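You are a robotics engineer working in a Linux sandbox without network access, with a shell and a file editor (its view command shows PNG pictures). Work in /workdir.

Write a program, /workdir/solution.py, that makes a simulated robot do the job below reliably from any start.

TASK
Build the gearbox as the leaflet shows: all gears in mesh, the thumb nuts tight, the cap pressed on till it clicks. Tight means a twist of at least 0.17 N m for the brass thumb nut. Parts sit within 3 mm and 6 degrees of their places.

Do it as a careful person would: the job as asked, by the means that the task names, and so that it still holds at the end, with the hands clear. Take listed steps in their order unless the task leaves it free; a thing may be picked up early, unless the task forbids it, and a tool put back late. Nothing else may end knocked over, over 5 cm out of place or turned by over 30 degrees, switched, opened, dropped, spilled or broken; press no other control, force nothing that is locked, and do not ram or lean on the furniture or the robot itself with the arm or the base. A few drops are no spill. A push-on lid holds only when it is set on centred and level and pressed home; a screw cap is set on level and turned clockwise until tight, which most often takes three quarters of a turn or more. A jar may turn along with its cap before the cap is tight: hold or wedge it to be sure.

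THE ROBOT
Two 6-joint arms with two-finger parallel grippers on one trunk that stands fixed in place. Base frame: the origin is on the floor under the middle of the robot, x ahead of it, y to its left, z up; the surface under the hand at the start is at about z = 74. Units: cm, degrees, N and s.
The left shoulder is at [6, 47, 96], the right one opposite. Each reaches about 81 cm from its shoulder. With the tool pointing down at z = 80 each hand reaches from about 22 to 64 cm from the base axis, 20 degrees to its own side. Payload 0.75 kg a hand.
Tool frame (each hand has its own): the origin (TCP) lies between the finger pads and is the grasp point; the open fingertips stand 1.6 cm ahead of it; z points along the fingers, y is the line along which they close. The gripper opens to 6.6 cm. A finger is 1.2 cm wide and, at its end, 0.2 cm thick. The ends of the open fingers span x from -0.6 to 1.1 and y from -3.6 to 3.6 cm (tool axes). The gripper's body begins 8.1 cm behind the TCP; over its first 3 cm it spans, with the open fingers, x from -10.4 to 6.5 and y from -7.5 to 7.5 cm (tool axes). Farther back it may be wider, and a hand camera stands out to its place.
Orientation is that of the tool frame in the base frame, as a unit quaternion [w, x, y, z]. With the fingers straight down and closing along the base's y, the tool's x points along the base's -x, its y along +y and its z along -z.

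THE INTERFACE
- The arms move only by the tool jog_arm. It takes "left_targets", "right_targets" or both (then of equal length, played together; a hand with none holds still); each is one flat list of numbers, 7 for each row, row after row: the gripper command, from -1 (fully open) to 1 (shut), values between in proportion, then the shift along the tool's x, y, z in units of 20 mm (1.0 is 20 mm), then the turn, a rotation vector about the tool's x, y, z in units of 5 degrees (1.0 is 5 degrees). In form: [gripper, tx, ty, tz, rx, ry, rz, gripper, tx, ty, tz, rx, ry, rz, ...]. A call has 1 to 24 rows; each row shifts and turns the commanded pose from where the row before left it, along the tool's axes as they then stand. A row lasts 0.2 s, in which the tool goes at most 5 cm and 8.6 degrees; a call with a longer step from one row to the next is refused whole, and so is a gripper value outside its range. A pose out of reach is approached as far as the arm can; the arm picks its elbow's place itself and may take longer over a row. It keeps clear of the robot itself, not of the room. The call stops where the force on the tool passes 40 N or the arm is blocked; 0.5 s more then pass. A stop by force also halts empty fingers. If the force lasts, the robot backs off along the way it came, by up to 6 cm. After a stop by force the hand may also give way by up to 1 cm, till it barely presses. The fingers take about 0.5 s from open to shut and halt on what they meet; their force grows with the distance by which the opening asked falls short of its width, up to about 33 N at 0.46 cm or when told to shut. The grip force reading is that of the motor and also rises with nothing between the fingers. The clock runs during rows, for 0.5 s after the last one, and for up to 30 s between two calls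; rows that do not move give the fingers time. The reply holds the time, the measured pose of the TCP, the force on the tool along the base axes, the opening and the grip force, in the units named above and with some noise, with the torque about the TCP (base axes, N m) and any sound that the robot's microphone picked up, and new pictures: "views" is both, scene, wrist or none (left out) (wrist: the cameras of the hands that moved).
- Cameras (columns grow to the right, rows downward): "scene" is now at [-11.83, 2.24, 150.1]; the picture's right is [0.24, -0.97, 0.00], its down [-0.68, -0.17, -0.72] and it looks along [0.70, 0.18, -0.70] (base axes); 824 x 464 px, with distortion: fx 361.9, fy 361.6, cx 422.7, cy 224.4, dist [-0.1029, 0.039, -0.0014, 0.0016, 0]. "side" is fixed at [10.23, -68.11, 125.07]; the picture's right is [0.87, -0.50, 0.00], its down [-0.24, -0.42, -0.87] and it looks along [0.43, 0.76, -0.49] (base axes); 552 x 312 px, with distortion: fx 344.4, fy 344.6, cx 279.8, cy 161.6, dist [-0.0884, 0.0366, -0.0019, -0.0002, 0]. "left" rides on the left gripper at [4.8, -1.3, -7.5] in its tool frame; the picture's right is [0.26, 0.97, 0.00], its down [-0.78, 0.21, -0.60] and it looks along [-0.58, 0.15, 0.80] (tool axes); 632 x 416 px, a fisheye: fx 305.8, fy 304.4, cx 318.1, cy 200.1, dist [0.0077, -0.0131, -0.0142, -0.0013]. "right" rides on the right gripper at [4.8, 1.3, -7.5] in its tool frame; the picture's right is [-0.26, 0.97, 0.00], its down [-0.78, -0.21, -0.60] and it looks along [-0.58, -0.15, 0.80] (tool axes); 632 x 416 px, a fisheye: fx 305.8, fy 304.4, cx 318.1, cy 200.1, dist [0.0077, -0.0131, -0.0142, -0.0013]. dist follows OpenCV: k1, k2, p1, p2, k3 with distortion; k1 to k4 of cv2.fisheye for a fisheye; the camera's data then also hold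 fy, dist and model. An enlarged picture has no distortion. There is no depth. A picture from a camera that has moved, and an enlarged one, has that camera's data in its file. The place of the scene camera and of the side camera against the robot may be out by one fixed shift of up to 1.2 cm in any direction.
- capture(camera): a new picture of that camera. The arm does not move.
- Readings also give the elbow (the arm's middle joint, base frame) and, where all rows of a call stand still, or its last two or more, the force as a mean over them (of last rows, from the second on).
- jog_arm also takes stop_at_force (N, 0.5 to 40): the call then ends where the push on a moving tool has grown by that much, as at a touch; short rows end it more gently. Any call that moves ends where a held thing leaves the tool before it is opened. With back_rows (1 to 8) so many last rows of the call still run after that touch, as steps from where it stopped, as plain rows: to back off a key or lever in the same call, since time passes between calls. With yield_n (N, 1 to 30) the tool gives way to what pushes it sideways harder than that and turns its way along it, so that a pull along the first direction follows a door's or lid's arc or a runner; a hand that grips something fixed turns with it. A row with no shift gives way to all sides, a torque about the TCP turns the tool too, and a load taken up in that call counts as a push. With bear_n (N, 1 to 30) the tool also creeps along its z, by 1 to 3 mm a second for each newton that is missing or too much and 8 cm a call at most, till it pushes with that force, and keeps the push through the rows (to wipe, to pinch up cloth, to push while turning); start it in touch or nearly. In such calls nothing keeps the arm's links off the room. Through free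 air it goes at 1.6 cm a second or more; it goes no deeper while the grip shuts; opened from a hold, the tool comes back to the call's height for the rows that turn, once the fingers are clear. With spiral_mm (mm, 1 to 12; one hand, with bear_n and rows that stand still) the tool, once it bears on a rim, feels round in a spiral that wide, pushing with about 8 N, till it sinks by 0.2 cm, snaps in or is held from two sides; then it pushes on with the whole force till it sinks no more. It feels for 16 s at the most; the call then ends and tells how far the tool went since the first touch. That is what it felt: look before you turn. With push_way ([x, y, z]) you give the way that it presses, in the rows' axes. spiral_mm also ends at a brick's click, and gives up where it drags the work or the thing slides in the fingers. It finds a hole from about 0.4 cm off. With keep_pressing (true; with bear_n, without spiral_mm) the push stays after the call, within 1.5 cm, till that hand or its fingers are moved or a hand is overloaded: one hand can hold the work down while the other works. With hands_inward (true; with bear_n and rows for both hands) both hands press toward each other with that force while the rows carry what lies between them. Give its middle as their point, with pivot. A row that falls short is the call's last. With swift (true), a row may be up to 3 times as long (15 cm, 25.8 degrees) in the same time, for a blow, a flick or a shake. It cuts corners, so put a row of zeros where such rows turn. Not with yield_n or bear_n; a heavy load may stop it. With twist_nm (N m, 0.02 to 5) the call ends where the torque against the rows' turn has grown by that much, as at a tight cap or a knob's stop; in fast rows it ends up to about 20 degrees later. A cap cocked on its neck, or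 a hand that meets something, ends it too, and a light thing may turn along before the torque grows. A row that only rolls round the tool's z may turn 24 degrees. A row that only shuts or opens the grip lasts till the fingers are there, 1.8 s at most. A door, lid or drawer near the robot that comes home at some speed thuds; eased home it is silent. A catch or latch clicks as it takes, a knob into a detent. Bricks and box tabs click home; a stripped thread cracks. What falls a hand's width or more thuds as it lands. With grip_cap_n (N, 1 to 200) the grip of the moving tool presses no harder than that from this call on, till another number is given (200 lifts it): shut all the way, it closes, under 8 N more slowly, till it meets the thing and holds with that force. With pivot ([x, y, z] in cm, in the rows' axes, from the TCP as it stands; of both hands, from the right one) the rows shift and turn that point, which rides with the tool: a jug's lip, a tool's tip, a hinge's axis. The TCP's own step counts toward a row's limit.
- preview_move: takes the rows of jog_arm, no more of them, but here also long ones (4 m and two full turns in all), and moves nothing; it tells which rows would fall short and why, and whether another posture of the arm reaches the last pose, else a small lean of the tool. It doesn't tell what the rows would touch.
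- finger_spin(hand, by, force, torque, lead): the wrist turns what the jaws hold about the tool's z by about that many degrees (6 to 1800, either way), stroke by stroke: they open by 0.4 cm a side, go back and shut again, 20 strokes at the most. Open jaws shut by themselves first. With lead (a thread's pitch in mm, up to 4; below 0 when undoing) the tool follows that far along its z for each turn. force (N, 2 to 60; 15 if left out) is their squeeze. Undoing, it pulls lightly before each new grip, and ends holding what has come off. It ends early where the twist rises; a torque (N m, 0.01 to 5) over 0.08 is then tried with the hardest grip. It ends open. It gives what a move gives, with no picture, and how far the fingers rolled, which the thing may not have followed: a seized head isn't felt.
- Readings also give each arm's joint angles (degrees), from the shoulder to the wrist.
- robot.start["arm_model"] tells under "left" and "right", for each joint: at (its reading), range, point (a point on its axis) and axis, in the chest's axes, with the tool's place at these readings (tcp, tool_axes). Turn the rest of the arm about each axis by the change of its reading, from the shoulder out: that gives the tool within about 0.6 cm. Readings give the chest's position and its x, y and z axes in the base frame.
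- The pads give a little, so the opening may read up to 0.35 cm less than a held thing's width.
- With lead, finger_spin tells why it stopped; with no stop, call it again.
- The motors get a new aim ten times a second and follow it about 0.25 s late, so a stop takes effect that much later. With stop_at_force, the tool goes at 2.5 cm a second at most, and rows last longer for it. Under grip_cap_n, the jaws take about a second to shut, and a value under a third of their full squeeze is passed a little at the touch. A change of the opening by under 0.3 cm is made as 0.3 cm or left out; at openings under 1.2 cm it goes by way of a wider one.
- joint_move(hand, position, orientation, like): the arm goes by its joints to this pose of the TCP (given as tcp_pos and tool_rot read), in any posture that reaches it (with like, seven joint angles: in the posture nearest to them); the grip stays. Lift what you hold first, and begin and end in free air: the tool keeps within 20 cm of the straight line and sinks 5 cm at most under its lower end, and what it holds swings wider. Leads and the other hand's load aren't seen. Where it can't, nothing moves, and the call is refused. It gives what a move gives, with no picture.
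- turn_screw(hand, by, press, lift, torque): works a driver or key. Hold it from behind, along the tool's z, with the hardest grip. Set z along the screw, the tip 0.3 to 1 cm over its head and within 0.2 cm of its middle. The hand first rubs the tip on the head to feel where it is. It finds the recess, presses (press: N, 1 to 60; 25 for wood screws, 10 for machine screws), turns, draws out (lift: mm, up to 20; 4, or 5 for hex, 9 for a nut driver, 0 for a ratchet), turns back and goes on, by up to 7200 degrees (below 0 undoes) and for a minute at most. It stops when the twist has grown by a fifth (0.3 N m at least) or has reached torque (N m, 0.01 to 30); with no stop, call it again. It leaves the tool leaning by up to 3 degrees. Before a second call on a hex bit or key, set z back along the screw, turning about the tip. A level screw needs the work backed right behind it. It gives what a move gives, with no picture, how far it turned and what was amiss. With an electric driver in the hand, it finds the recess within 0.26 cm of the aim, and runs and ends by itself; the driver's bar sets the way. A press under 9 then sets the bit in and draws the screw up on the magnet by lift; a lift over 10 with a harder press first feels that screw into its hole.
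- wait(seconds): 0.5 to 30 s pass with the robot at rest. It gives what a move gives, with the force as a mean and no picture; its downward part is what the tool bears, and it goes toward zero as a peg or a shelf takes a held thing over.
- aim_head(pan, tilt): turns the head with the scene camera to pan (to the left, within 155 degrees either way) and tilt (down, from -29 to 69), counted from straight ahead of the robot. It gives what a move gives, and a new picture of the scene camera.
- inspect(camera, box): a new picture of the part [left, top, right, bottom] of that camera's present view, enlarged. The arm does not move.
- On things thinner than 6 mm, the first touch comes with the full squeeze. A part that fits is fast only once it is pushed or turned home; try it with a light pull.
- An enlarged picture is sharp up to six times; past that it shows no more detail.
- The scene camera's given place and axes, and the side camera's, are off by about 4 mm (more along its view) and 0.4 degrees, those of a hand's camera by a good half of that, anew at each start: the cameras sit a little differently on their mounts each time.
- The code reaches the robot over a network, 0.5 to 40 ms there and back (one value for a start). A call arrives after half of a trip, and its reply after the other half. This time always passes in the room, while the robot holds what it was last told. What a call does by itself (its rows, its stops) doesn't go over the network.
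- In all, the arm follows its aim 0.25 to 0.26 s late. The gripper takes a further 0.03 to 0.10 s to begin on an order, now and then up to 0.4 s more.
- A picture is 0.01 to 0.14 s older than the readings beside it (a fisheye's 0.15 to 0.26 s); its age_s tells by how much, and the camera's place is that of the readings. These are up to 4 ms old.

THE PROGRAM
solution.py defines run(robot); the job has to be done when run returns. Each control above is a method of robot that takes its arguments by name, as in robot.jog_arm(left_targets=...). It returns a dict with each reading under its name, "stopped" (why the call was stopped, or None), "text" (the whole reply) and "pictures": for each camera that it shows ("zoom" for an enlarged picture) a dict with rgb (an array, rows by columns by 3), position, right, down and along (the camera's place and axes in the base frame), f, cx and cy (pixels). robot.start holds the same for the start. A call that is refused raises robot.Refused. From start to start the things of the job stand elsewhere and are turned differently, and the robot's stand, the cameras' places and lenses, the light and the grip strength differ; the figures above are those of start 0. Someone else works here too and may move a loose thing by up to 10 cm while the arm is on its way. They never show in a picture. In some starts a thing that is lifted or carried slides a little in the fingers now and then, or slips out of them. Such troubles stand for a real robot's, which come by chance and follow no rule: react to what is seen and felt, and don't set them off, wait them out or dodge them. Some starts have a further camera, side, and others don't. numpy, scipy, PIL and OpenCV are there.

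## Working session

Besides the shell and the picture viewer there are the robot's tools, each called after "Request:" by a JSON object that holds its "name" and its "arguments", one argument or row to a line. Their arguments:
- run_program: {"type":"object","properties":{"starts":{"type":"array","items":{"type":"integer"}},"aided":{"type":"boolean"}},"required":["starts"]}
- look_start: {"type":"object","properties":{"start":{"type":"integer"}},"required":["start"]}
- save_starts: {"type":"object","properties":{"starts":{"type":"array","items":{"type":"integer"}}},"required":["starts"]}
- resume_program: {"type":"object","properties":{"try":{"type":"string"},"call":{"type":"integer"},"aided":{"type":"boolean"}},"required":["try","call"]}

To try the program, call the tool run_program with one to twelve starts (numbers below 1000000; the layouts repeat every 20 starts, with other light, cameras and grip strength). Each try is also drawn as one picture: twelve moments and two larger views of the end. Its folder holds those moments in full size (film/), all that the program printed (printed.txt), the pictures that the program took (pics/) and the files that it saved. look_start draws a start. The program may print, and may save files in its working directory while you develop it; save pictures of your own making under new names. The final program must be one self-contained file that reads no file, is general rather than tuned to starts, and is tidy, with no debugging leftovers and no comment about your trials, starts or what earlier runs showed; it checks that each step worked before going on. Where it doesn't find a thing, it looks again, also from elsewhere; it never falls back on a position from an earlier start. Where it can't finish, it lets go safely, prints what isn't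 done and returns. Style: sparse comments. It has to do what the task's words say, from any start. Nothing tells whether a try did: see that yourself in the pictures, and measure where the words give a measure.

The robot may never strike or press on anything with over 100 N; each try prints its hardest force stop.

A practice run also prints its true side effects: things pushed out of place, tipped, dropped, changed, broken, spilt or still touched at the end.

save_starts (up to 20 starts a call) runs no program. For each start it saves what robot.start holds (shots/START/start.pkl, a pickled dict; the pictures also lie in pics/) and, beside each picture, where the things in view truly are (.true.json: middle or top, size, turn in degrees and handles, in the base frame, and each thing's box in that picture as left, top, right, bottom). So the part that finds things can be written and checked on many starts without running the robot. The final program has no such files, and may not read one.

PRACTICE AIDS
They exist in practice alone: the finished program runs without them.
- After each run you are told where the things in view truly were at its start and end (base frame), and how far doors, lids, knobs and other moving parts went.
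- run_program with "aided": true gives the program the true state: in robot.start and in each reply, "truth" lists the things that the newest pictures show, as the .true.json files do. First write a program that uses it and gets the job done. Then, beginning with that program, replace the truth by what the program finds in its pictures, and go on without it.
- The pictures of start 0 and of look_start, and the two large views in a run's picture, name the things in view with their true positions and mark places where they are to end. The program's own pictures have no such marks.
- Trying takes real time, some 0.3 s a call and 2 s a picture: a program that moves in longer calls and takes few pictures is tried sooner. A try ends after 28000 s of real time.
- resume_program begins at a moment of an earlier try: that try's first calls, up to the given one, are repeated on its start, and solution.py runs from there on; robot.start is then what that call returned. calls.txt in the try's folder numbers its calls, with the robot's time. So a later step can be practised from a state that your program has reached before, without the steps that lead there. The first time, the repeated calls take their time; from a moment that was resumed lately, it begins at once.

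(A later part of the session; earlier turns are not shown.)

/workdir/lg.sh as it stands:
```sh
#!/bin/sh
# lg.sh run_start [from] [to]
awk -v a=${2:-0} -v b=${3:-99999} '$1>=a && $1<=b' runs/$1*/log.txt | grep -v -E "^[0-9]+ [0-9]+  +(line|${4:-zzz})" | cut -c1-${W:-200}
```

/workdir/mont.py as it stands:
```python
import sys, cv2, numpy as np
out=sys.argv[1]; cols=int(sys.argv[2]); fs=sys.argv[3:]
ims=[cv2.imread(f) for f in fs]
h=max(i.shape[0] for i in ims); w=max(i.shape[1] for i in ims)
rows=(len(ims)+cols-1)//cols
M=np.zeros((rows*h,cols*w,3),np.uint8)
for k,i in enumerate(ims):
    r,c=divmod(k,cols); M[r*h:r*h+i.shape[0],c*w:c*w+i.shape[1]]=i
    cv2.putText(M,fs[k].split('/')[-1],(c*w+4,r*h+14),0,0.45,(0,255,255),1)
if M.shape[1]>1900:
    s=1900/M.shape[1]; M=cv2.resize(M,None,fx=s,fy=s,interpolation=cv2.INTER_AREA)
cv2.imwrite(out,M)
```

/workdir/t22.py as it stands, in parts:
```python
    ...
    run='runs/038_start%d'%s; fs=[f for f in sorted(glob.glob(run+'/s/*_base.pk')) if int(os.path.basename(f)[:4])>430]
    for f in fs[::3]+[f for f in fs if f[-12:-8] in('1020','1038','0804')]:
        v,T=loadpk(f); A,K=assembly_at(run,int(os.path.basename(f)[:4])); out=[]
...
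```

View /workdir/v/a.png

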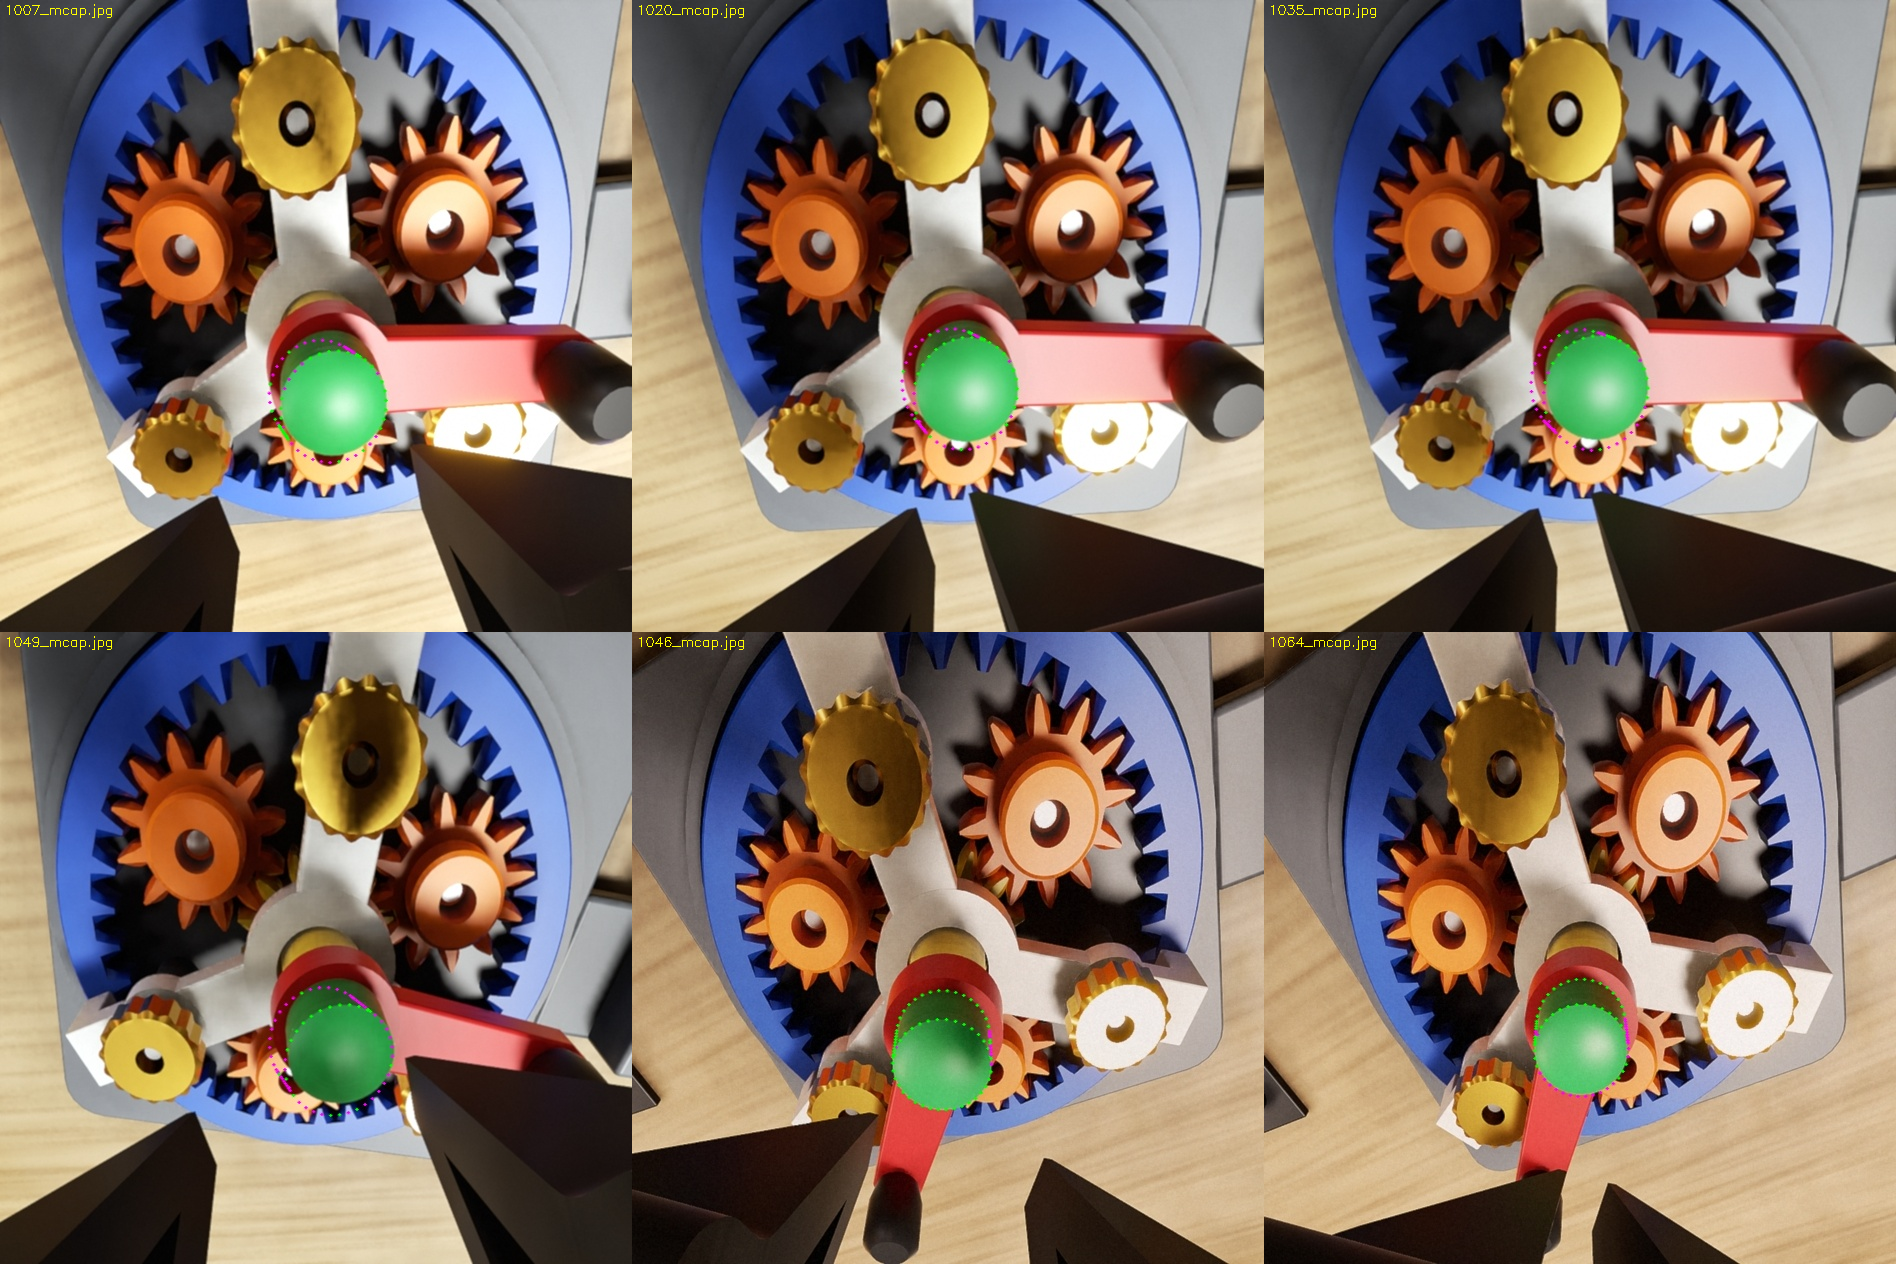

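```bash
cd /workdir && ./lg.sh 038_start122 395 635 "travel|gap|find_base|survey|lower" | grep -v "TRUE skate\|plan \|spot" | cut -c1-150 | head -70; python mont.py v/a.png 3 runs/038_start122/s/0429_*.jpg runs/038_start122/s/0444_m*.jpg
```

```text
395 394  base 0.55 [ 0.   -0.02  0.08]
395 394  measure ring 0.81 [ 0.01  0.02  0.1   0.04 -0.11 -1.33]
395 394   TRUE ring gear [39.5, -0.5, 75.8] -154.0 tilt 0 [75.2, 76.4]
395 394 PICK planet [31.75 13.33 74.1 ] cost 0.35 left lean 7.0 stretch 40.13 51.99
405 405  dip [-1.01  0.05 -1.23]
410 410  hand planet 0.57 2.09 [-0.    0.02  0.05 -0.03 -0.06  0.11]
412 410  base 0.59 [0.02 0.02 0.15]
412 410  measure ring 0.73 [ 0.   -0.01 -0.01 -0.1   0.01 -0.01]
422 419  dip [ 0.63  0.24 -1.2 ]
429 425  base 0.41 [-0.09  0.06  1.39]
429 425  measure planet 0.27 [ 0.01  0.01  0.55 -2.78  5.19 -1.31]
429 425   TRUE planet gear [37.4, 2.4, 76.5] -125.0 tilt 0 [75.3, 77.6]
429 425 SETBACK the planet is not on its seat
441 436 survey [('cover', [49.3, -17.5]), ('sun', [39.2, 20.6]), ('crank', [29.2, 7.9]), ('planet', [35.6, 27.9]), ('planet', [30.0, 20.8]), ('cap', [
444 447  base 0.53 [ 0.08  0.04 -1.45]
444 447  measure planet 0.7 [ 0.   -0.02  0.07  0.65 -0.11 -0.7 ]
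444 447   TRUE planet gear [37.4, 2.4, 76.5] -125.0 tilt 0 [75.3, 77.6]
444 447 PICK planet [30.05 20.85 74.16] cost 1.04 left lean 14.0 stretch 31.51 54.64
454 462  dip [ 0.56 -0.65  0.72]
459 467  hand planet 0.56 2.06 [ 0.04 -0.01  0.08  0.02 -0.09  0.  ]
461 468  base 0.51 [-0.01 -0.05 -0.38]
461 468  measure ring 0.75 [-0.04 -0.07 -0.01  0.33 -0.08  1.88]
467 475  dip [-0.48  0.34  0.6 ]
476 482  base 0.41 [ 0.03  0.05 -0.2 ]
476 482  measure planet 0.53 [-0.01  0.01  0.01 -0.45 -0.78 -0.15]
476 482   TRUE planet gear [37.4, 2.4, 76.5] -127.0 tilt 0 [75.3, 77.6]
476 482   TRUE planet gear [43.1, 0.0, 76.5] 170.0 tilt 0 [75.3, 77.6]
476 482 PICK planet [35.62 27.85 74.16] cost 1.08 left lean 14.0 stretch 31.84 54.82
481 490  dip [1.49 0.2  0.99]
486 496  hand planet 0.52 2.06 [-0.13  0.05  0.07  0.01 -0.36 -0.31]
488 497  base 0.47 [-0.02 -0.06  0.22]
488 497  measure ring 0.78 [ 0.07  0.05 -0.01 -0.41  0.   -0.45]
494 504  dip [ 1.03  0.34 -0.28]
501 510  base 0.54 [ 0.03  0.03 -0.03]
501 510  measure planet 0.62 [-0.   -0.    0.2  -0.27 -0.02 -0.17]
501 510   TRUE planet gear [38.1, -3.8, 76.5] -69.0 tilt 0 [75.3, 77.6]
501 510   TRUE planet gear [37.4, 2.4, 76.5] -127.0 tilt 0 [75.3, 77.6]
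501 510   TRUE planet gear [43.1, 0.0, 76.5] 170.0 tilt 0 [75.3, 77.6]
512 521  dip [-0.25 -0.32 -2.2 ]
513 522  pressed [ 0.22 -0.22 -0.9 ]
517 525  base 0.54 [ 0.02 -0.    0.04]
517 525  measure planet 0.62 [ 0.01  0.01  0.17 -0.52  0.33 -0.17]
517 525   TRUE planet gear [38.2, -3.8, 76.4] -69.0 tilt 1 [75.3, 77.6]
517 525   TRUE planet gear [37.4, 2.4, 76.5] -127.0 tilt 0 [75.3, 77.6]
517 525   TRUE planet gear [43.1, 0.0, 76.5] 170.0 tilt 0 [75.3, 77.6]
532 539  dip [ 0.52  0.13 -1.69]
533 540  pressed [ 0.73  0.16 -1.05]
537 543  base 0.55 [-0.02 -0.01 -0.02]
537 543  measure planet 0.61 [ 0.02  0.02  0.12 -0.71  0.47 -0.23]
537 543   TRUE planet gear [38.1, -3.7, 76.4] -69.0 tilt 1 [75.3, 77.6]
537 543   TRUE planet gear [37.4, 2.4, 76.5] -127.0 tilt 0 [75.3, 77.6]
537 543   TRUE planet gear [43.1, 0.0, 76.5] 170.0 tilt 0 [75.3, 77.6]
537 543 PICK sun [39.21 20.6  74.16] cost 0.32 left lean 14.0 stretch 37.74 53.18
542 551  dip [ 0.96  0.19 -0.16]
547 556  hand sun 0.54 1.77 [ 0.03 -0.01  0.04  0.13 -0.37  0.23]
549 557  base 0.51 [ 0.01 -0.01 -0.01]
549 557  measure planet 0.67 [ 0.   -0.01  0.   -0.45  0.06 -2.44]
549 557  measure planet 0.51 [ 0.01  0.    0.    0.08 -0.01  0.36]
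549 557  measure planet 0.6 [ 0.01  0.   -0.   -0.54  0.42 -0.14]
566 573  dip [ 0.05 -0.85  0.11]
569 576  NOT IN
573 578  hand sun 0.55 1.77 [ 0.02 -0.05 -0.01  0.79  0.44  0.1 ]
575 579  base 0.49 [0.03 0.   0.08]
575 579  measure planet 0.71 [ 0.01 -0.    0.   -0.25 -0.09 -0.05]
575 579  measure planet 0.5 [ 0.02 -0.01  0.    0.7   0.61  2.34]
575 579  measure planet 0.56 [-0.01 -0.02  0.    0.43 -0.12  0.09]
580 586  dip [-1.28  0.85 -1.24]
590 595  base 0.53 [-0.01 -0.01  0.05]
590 595  measure sun 0.35 [-0.02 -0.01  0.26  0.55 -0.1  -0.45]
590 595   TRUE sun gear [39.5, -0.7, 79.0] -143.0 tilt 5 [75.1, 82.8]
```

View /workdir/v/a.png

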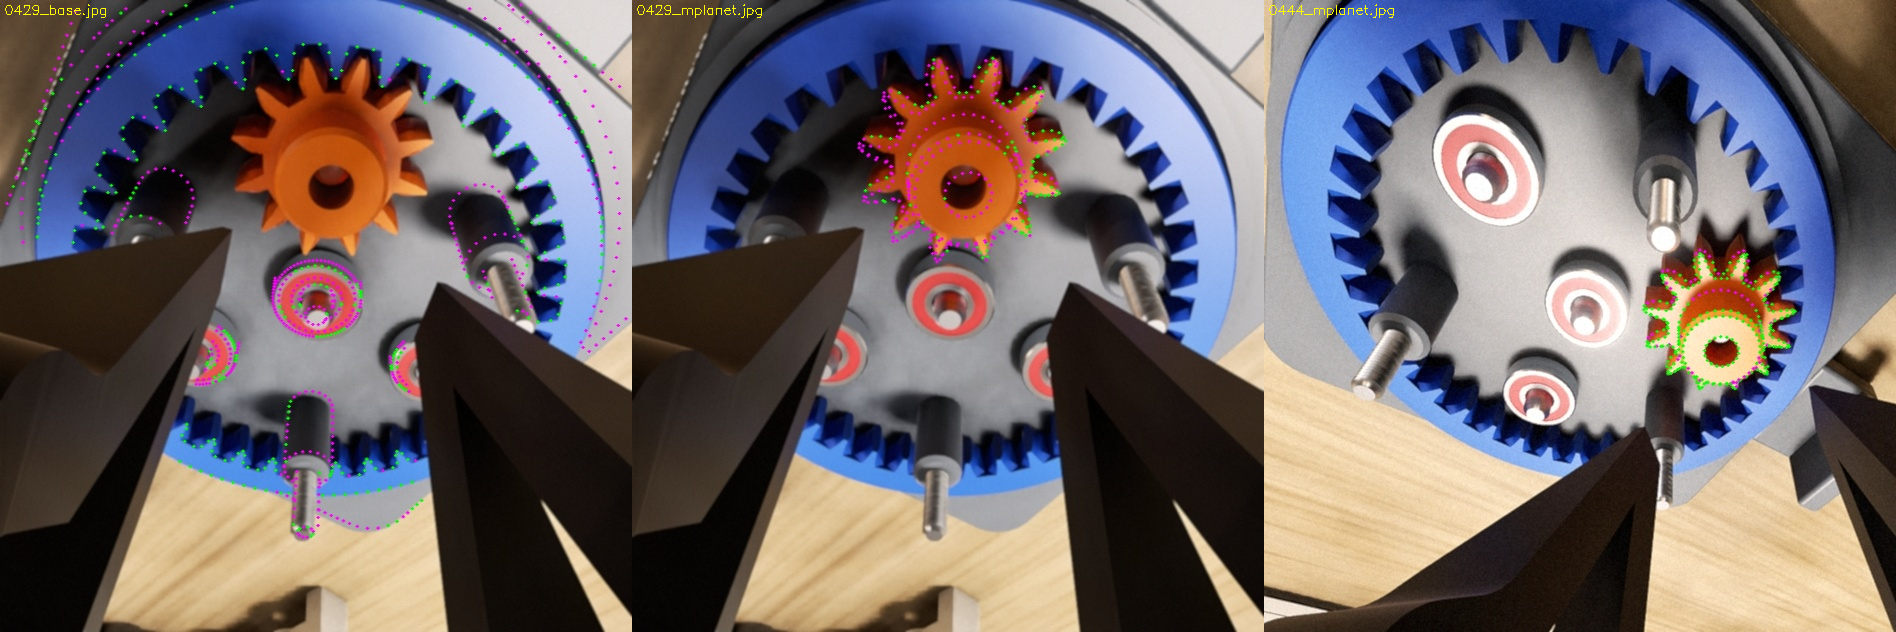

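```bash
cd /workdir && ./lg.sh 038_start122 566 665 "travel|gap|find_base|survey" | grep -v "TRUE skate\|plan \|spot" | cut -c1-150; sed -i "s/^V=dict.*/V=dict(b=marks(planet=3,sun=9,crank=9,cap=9,nut=1,bearing=9),d=marks(planet=3,sun=9,crank=9,cap=9,nut=1,ring=9))/; /^r=ring_shape/d; s/fs\[::3\]/fs[1::3]/; s/in('1020'/in('0429','0476','1020'/; s/>430/>400/" t22.py; python t22.py | awk 'NR%2==0 || /0429|0476|^[bd] /'
```

```text
566 573  dip [ 0.05 -0.85  0.11]
567 574    lower 0.0 [ 0.6  -1.53 11.98] [-10.4, 13.9, 7.6]
568 575    lower 3.0 [ 1.9  -2.49 11.88] [3.0, -3.6, 10.9]
569 576    lower 6.0 [ 1.92 -2.55 11.48] [7.6, -9.5, 15.0]
569 576  NOT IN
573 578  hand sun 0.55 1.77 [ 0.02 -0.05 -0.01  0.79  0.44  0.1 ]
575 579  base 0.49 [0.03 0.   0.08]
575 579  measure planet 0.71 [ 0.01 -0.    0.   -0.25 -0.09 -0.05]
575 579  measure planet 0.5 [ 0.02 -0.01  0.    0.7   0.61  2.34]
575 579  measure planet 0.56 [-0.01 -0.02  0.    0.43 -0.12  0.09]
580 586  dip [-1.28  0.85 -1.24]
581 587    lower 0.0 [ 0.76 -1.92  6.71] [-11.4, 15.0, 4.9]
582 588    lower 0.0 [ 0.66 -3.14  2.96] [2.0, -4.7, 3.2]
583 589    lower 0.0 [ 0.65 -2.92  1.25] [0.6, -2.4, 6.2]
584 590    lower 0.0 [ 0.76 -3.    0.97] [4.3, -6.9, 6.2]
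585 591    lower 3.0 [ 0.73 -3.01  0.64] [7.6, -10.4, 11.6]
590 595  base 0.53 [-0.01 -0.01  0.05]
590 595  measure sun 0.35 [-0.02 -0.01  0.26  0.55 -0.1  -0.45]
590 595   TRUE sun gear [39.5, -0.7, 79.0] -143.0 tilt 5 [75.1, 82.8]
599 606  dip [-0.37 -0.3   0.76]
600 607    lower 0.0 [-0.28 -0.08  1.8 ] [-1.5, 2.3, 2.6]
601 608    lower 0.0 [-0.37  0.01  1.53] [-2.2, 2.4, 2.5]
602 609    lower 3.0 [-0.16  0.7  -0.89] [-0.1, 0.6, 5.6]
603 610  pressed [ 0.04  2.23 -1.49]
607 613  base 0.53 [0.01 0.03 0.08]
607 613  measure sun 0.38 [-0.03 -0.    0.22  0.65  0.13  0.23]
607 613   TRUE sun gear [39.5, -0.6, 78.9] -143.0 tilt 3 [75.2, 82.7]
618 626  dip [0.3  0.26 0.89]
619 627    lower 0.0 [-0.08 -0.2  -0.15] [-11.0, 16.7, 1.6]
620 628  pressed [ 0.39 -0.03 -0.95]
624 631  base 0.53 [-0.    0.01 -0.05]
624 631  measure sun 0.56 [-0.02  0.01  0.18  1.89 -0.24  0.18]
624 631   TRUE sun gear [39.5, -0.6, 78.9] -143.0 tilt 2 [75.2, 82.6]
628 637  dip [ 0.31  0.41 -2.08]
629 638  pressed [ 0.39  1.62 -1.14]
633 641  base 0.53 [-0.    0.03 -0.01]
633 641  measure sun 0.59 [-0.02  0.01  0.15  0.46  0.01  0.17]
633 641   TRUE sun gear [39.5, -0.5, 78.9] -143.0 tilt 1 [75.3, 82.5]
633 641 PICK cover [ 49.31 -17.5   74.16] cost 0.63 right lean 14.0 stretch 44.79 52.82
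644 658  dip [1.29 0.35 0.66]
649 664  hand cover 0.7 1.48 [-0.03  0.03 -0.05 -0.31 -0.36  0.34]
651 665  base 0.55 [-0.02  0.02  0.09]
656 672  dip [-0.73 -0.44 -2.65]
657 672    lower 0.0 [-0.09  1.23 20.36] [0.4, -1.5, 3.4]
658 673    lower 0.0 [-1.13 -0.36 12.04] [0.5, 2.0, 4.0]
659 674    lower 0.0 [-1.27 -0.59  2.89] [-6.9, -13.0, 1.5]
660 675    lower 0.0 [-0.52  0.56 -0.08] [-10.1, -14.5, 6.9]
665 679  base 0.46 [-0.01  0.   -0.36]
665 679  measure cover 0.66 [0.04 0.01 0.06 0.3  0.16 0.14]
665 679   TRUE three-armed cover [40.0, 0.8, 77.6] 157.0 tilt 0 [76.5, 78.7]
665 679 PICK nut [ 39.56 -11.21  74.16] cost 0.15 right lean 7.0 stretch 46.55 52.75
121 0471 6 b 0.54/0.14 0.02 | d 0.50/0.15 0.02
121 0584 9 b 0.44/0.12 0.02 | d 0.41/0.12 0.02
121 0749 11 b 0.38/0.13 0.08 | d 0.43/0.15 0.08
121 0867 12 b 0.43/0.14 0.02 | d 0.46/0.15 0.01
121 1034 14 b 0.48/0.14 0.00 | d 0.53/0.15 0.01
122 0429 5 b 0.44/0.13 0.02 | d 0.43/0.16 0.10
122 0476 6 b 0.45/0.14 0.02 | d 0.44/0.13 0.04
122 0575 8 b 0.42/0.13 0.05 | d 0.37/0.14 0.01
122 0665 9 b 0.46/0.17 0.05 | d 0.50/0.19 0.01
122 0824 11 b 0.41/0.14 0.11 | d 0.48/0.13 0.05
122 1020 12 b 0.37/0.12 0.31 | d 0.41/0.13 0.33
122 1074 12 b 0.38/0.11 0.07 | d 0.42/0.14 0.09
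122 0429 5 b 0.44/0.14 0.02 | d 0.43/0.12 0.10
122 0476 6 b 0.45/0.13 0.02 | d 0.44/0.15 0.04
122 1020 12 b 0.37/0.12 0.31 | d 0.41/0.13 0.33
123 0430 3 b 0.69/0.15 0.01 | d 0.61/0.13 0.01
123 0543 5 b 0.53/0.17 0.12 | d 0.48/0.16 0.01
123 0637 8 b 0.49/0.15 0.01 | d 0.46/0.17 0.02
123 0788 10 b 0.51/0.14 0.05 | d 0.53/0.14 0.04
126 0436 5 b 0.58/0.14 0.01 | d 0.55/0.14 0.02
126 0533 8 b 0.58/0.17 0.02 | d 0.44/0.17 0.01
126 0662 10 b 0.51/0.13 0.04 | d 0.58/0.14 0.05
126 0819 12 b 0.51/0.18 0.04 | d 0.63/0.20 0.04
126 0975 13 b 0.47/0.13 0.02 | d 0.56/0.14 0.08
126 1049 14 b 0.49/0.14 0.06 | d 0.57/0.14 0.06
126 1151 14 b 0.52/0.12 0.03 | d 0.61/0.13 0.03
126 1020 14 b 0.52/0.12 0.04 | d 0.60/0.13 0.03
b [0.37 0.41 0.48] [0.14 0.16 0.18]
d [0.37 0.41 0.49] [0.14 0.19 0.21]
```

```bash
cd /workdir && grep -h -A30 "DRAG" runs/038_start12[0-6]/log.txt | grep -E "DRAG|gap 1\.[12]|STOPPED| base 0" | cut -c1-120 | head -60; grep -h "STEADY\|twist" runs/038_start12[126]/log.txt | cut -c1-220; grep -h -B3 "torque grew" runs/038_start12[126]/log.txt | grep stroke | cut -c1-120
```

```text
99 107 DRAG 1.01 left lean 20.0 width 1.29 [-15.38   0.57   0.  ]
102 117  base 0.69 [ 0.01 -0.03 -0.12]
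105 120  gap 1.23 [-0.97  1.38 -1.72]
106 124   STOPPED jog_arm stopped in row 15 (left hand): the held thing left the tool; the commanded pose is now the mea
119 134 DRAG 1.14 left lean 7.0 width 1.29 [-1.66 -2.75  0.  ]
122 144  base 0.69 [ 0.04  0.01 -0.1 ]
130 153  gap 1.23 [-1.07 -0.39 -2.09]
138 161  base 0.67 [-0.14 -0.02  1.2 ]
157 184  base 0.71 [-0.1   0.14  0.21]
155 168 DRAG 0.92 right lean 14.0 width 1.29 [-18.23   4.69   0.  ]
158 178  base 0.75 [-0.01  0.   -0.  ]
161 182  gap 1.22 [1.45 1.53 0.21]
169 192  base 0.72 [  0.53  -0.4  -14.29]
187 210  base 0.69 [-0.02 -0.01  0.03]
101 108 DRAG 0.91 left lean 20.0 width 1.29 [-10.39  -2.88   0.  ]
104 118  base 0.66 [-0.02  0.02  0.  ]
115 127  gap 1.22 [-0.02  0.62 -3.75]
123 136  base 0.64 [0.2  0.27 6.83]
143 160  base 0.71 [-0.03  0.15 -0.05]
155 163 DRAG 1.07 left lean 25.0 width 1.29 [-12.78   1.19   0.  ]
158 173  base 0.72 [-0.03 -0.02 -0.02]
165 179  gap 1.22 [-1.07  0.79 -2.79]
166 182   STOPPED jog_arm stopped in row 10 (left hand): the held thing left the tool; the commanded pose is now the mea
179 192 DRAG 0.63 left lean 14.0 width 1.29 [-4.58 -1.47  0.  ]
182 202  base 0.72 [-0.01  0.01 -0.07]
191 212  gap 1.24 [-1.52 -1.56 -0.15]
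199 219  base 0.68 [-0.06 -0.26  1.3 ]
219 242  base 0.69 [ 0.02 -0.   -0.03]
103 112 DRAG 1.63 right lean 25.0 width 1.29 [-15.89   2.47   0.  ]
106 122  base 0.74 [-0.04  0.04 -0.04]
115 130  gap 1.22 [-1.63 -1.81 -2.54]
116 132   STOPPED jog_arm stopped in row 7 (right hand): the held thing left the tool; the commanded pose is now the mea
129 143 DRAG 1.03 right lean 25.0 width 1.29 [-11.93   3.66   0.  ]
132 153  base 0.73 [-0.02  0.03  0.02]
142 164  gap 1.22 [-0.52 -0.65 -2.08]
143 167   STOPPED jog_arm stopped in row 12 (right hand): the held thing left the tool; the commanded pose is now the me
156 178 DRAG 0.61 left lean 14.0 width 1.29 [-2.99  1.57  0.  ]
159 187  base 0.71 [ 0.41 -0.1  -0.01]
168 197  gap 1.22 [ 0.31  0.23 -0.68]
176 204  base 0.68 [ 0.21 -0.25  1.75]
195 227  base 0.67 [-0.05  0.1  -0.08]
121 128 DRAG 0.67 right lean 7.0 width 1.29 [-16.2    7.71   0.  ]
124 139  base 0.72 [-0.03 -0.03 -0.01]
127 142  gap 1.23 [ 0.02 -0.73 -1.12]
135 152  base 0.7 [ 0.3  0.  -9.5]
153 170  base 0.68 [ 0.04  0.08 -0.24]
636 661 STEADY 6.05 left (-160, -65) [39.7  -5.89 76.67] 46.0 [61.03 53.    2.01]
722 839  twist 0.0 [0.   0.21 0.26 0.31] 2.22 30.2 [31.57 -1.75 81.36] [-3.4, 1.9, 8.9]
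762 886 STEADY 4.7 right (-7, 160) [34.53  3.43 76.51] 46.0 [75.43 40.14 31.67]
822 1022  twist 0.02 [0.   0.26 0.28] 2.26 29.9 [37.86 -6.17 81.25] [-4.3, 1.4, 13.6]
863 1068 STEADY 8.32 left (-160, -65) [41.11 -5.54 76.86] 54.0 [68.85 58.08 94.05]
959 1263  twist 0.04 [0.   0.06 0.04 0.14 0.14 0.21 0.3  0.32] 2.24 30.4 [38.43  1.02 81.09] [4.2, 3.0, 14.3]
696 711 STEADY 6.41 right (65, 160) [44.34  3.26 76.77] 54.0 [65.78 59.72 86.47]
789 880  twist 0.01 [0.   0.01 0.03 0.18 0.17 0.27 0.24 0.31] 2.23 27.9 [35.25 -0.17 81.3 ] [5.1, -4.2, 7.1]
824 920 STEADY 5.89 right (-7, 160) [35.38  3.69 76.61] 46.0 [74.62 40.32 60.6 ]
888 1046  twist 0.04 [0.   0.21 0.27 0.27] 2.26 27.6 [42.22 -3.24 81.21] [3.5, -5.2, 11.0]
928 1090 STEADY 5.42 left (-160, -17) [40.1  -5.83 76.44] 46.0 [60.51 53.46 27.37]
1012 1252  twist 0.01 [0.   0.04 0.13 0.17 0.21 0.25 0.15 0.04 0.05 0.07 0.02 0.14 0.1  0.24 0.27] 1.54 28.2 [39.94  3.32 81.11] [0.7, -1.0, 16.4]
1035 1284 STEADY 5.13 left (-160, -17) [40.07 -6.15 76.41] 46.0 [60.77 53.3  27.89]
1053 1320 STEADY 5.13 left (-160, -17) [40.08 -6.17 76.39] 46.0 [60.79 53.28 27.93]
1071 1356 STEADY 5.16 left (-160, -17) [40.06 -6.14 76.37] 46.0 [60.8  53.27 27.95]
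1089 1392 STEADY 5.14 left (-160, -17) [40.05 -6.16 76.35] 46.0 [60.83 53.25 28.  ]
1107 1429 STEADY 5.15 left (-160, -17) [40.08 -6.19 76.33] 46.0 [60.84 53.24 28.02]
593 619 STEADY 3.64 right (17, 160) [34.69  3.9  76.6 ] 46.0 [61.9  52.64 30.37]
654 746  twist 0.02 [0.   0.22 0.32] 2.27 32.7 [36.56 -5.9  81.26] [4.7, -3.8, 7.5]
693 789 STEADY 7.38 left (-160, -65) [39.66 -5.65 76.96] 54.0 [69.54 57.79 95.86]
778 952  twist 0.02 [0.   0.21 0.28 0.32] 2.27 32.9 [38.37  1.22 80.95] [2.2, 2.7, 14.5]
819 1001 STEADY 4.13 left (-160, -65) [39.26 -6.23 76.8 ] 46.0 [51.66 66.44  0.39]
908 1170  twist 0.04 [0.   0.1  0.09 0.11 0.12 0.16 0.22 0.3 ] 2.23 33.2 [31.43 -1.21 81.35] [-4.2, -3.6, 16.1]
703 809  stroke 268.91 2.3 0.02 [31.6  -1.72 81.41] [-2.7, 1.9, 13.6]
706 817  stroke 173.91 2.3 0.04 [31.69 -1.71 81.38] [-1.4, 2.2, 14.2]
708 823  stroke 78.91 2.3 -0.01 [31.54 -1.74 81.39] [-2.2, 2.6, 14.7]
806 988  stroke 343.89 2.24 0.07 [37.86 -6.22 81.21] [0.1, -1.1, 10.7]
808 1000  stroke 176.89 2.26 0.1 [37.88 -6.2  81.26] [0.2, -0.4, 10.5]
810 1009  stroke 9.89 2.24 0.02 [37.88 -6.15 81.25] [0.2, -1.4, 10.6]
936 1228  stroke 195.04 2.26 0.04 [38.57  0.9  80.92] [2.9, 1.6, 14.6]
939 1235  stroke 100.04 2.26 0.05 [38.49  0.89 81.12] [2.2, 1.0, 14.0]
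942 1243  stroke 5.04 2.26 0.05 [38.43  0.83 81.22] [0.2, -1.4, 16.1]
767 846  stroke 336.8 2.29 0.08 [35.35 -0.34 81.3 ] [-0.2, -0.4, 16.0]
770 854  stroke 241.8 2.29 0.15 [35.32 -0.33 81.26] [-0.1, 0.5, 15.0]
772 861  stroke 146.8 2.29 0.09 [35.35 -0.3  81.26] [0.0, 0.2, 14.9]
870 1015  stroke 668.86 2.29 0.06 [42.15 -3.19 81.24] [0.5, 0.7, 11.5]
872 1021  stroke 501.86 2.23 0.07 [42.16 -3.19 81.21] [0.6, -0.2, 11.7]
874 1032  stroke 334.86 2.29 0.09 [42.13 -3.22 80.99] [0.3, -0.7, 11.2]
984 1209  stroke 329.33 2.23 0.12 [40.74  3.78 81.14] [0.2, -2.0, 15.5]
986 1219  stroke 186.33 2.23 0.03 [40.76  3.78 81.13] [-0.4, -2.2, 16.1]
988 1230  stroke 43.33 2.23 0.06 [40.82  3.7  81.13] [-1.1, -2.1, 15.7]
637 717  stroke 574.11 2.23 0.09 [36.6  -5.89 81.28] [0.3, -0.1, 14.8]
639 722  stroke 431.11 2.25 0.07 [36.58 -5.93 81.22] [0.9, -0.5, 15.5]
641 732  stroke 288.11 2.27 0.05 [36.57 -5.89 81.18] [0.6, 0.7, 14.3]
761 926  stroke 130.82 2.23 0.02 [38.3   1.13 81.19] [-1.8, -0.1, 13.5]
763 931  stroke 35.82 2.23 0.02 [38.32  1.15 81.17] [-1.3, 0.2, 13.9]
765 938  stroke -59.18 2.25 0.04 [38.37  1.17 81.16] [-1.2, -1.3, 13.7]
887 1141  stroke 245.41 2.25 0.04 [31.53 -1.09 81.3 ] [1.1, -1.1, 15.3]
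889 1147  stroke 150.41 2.23 0.06 [31.5  -1.09 81.33] [1.0, 1.2, 14.1]
891 1153  stroke 55.41 2.25 0.05 [31.53 -1.09 81.36] [0.2, 0.2, 15.2]
```

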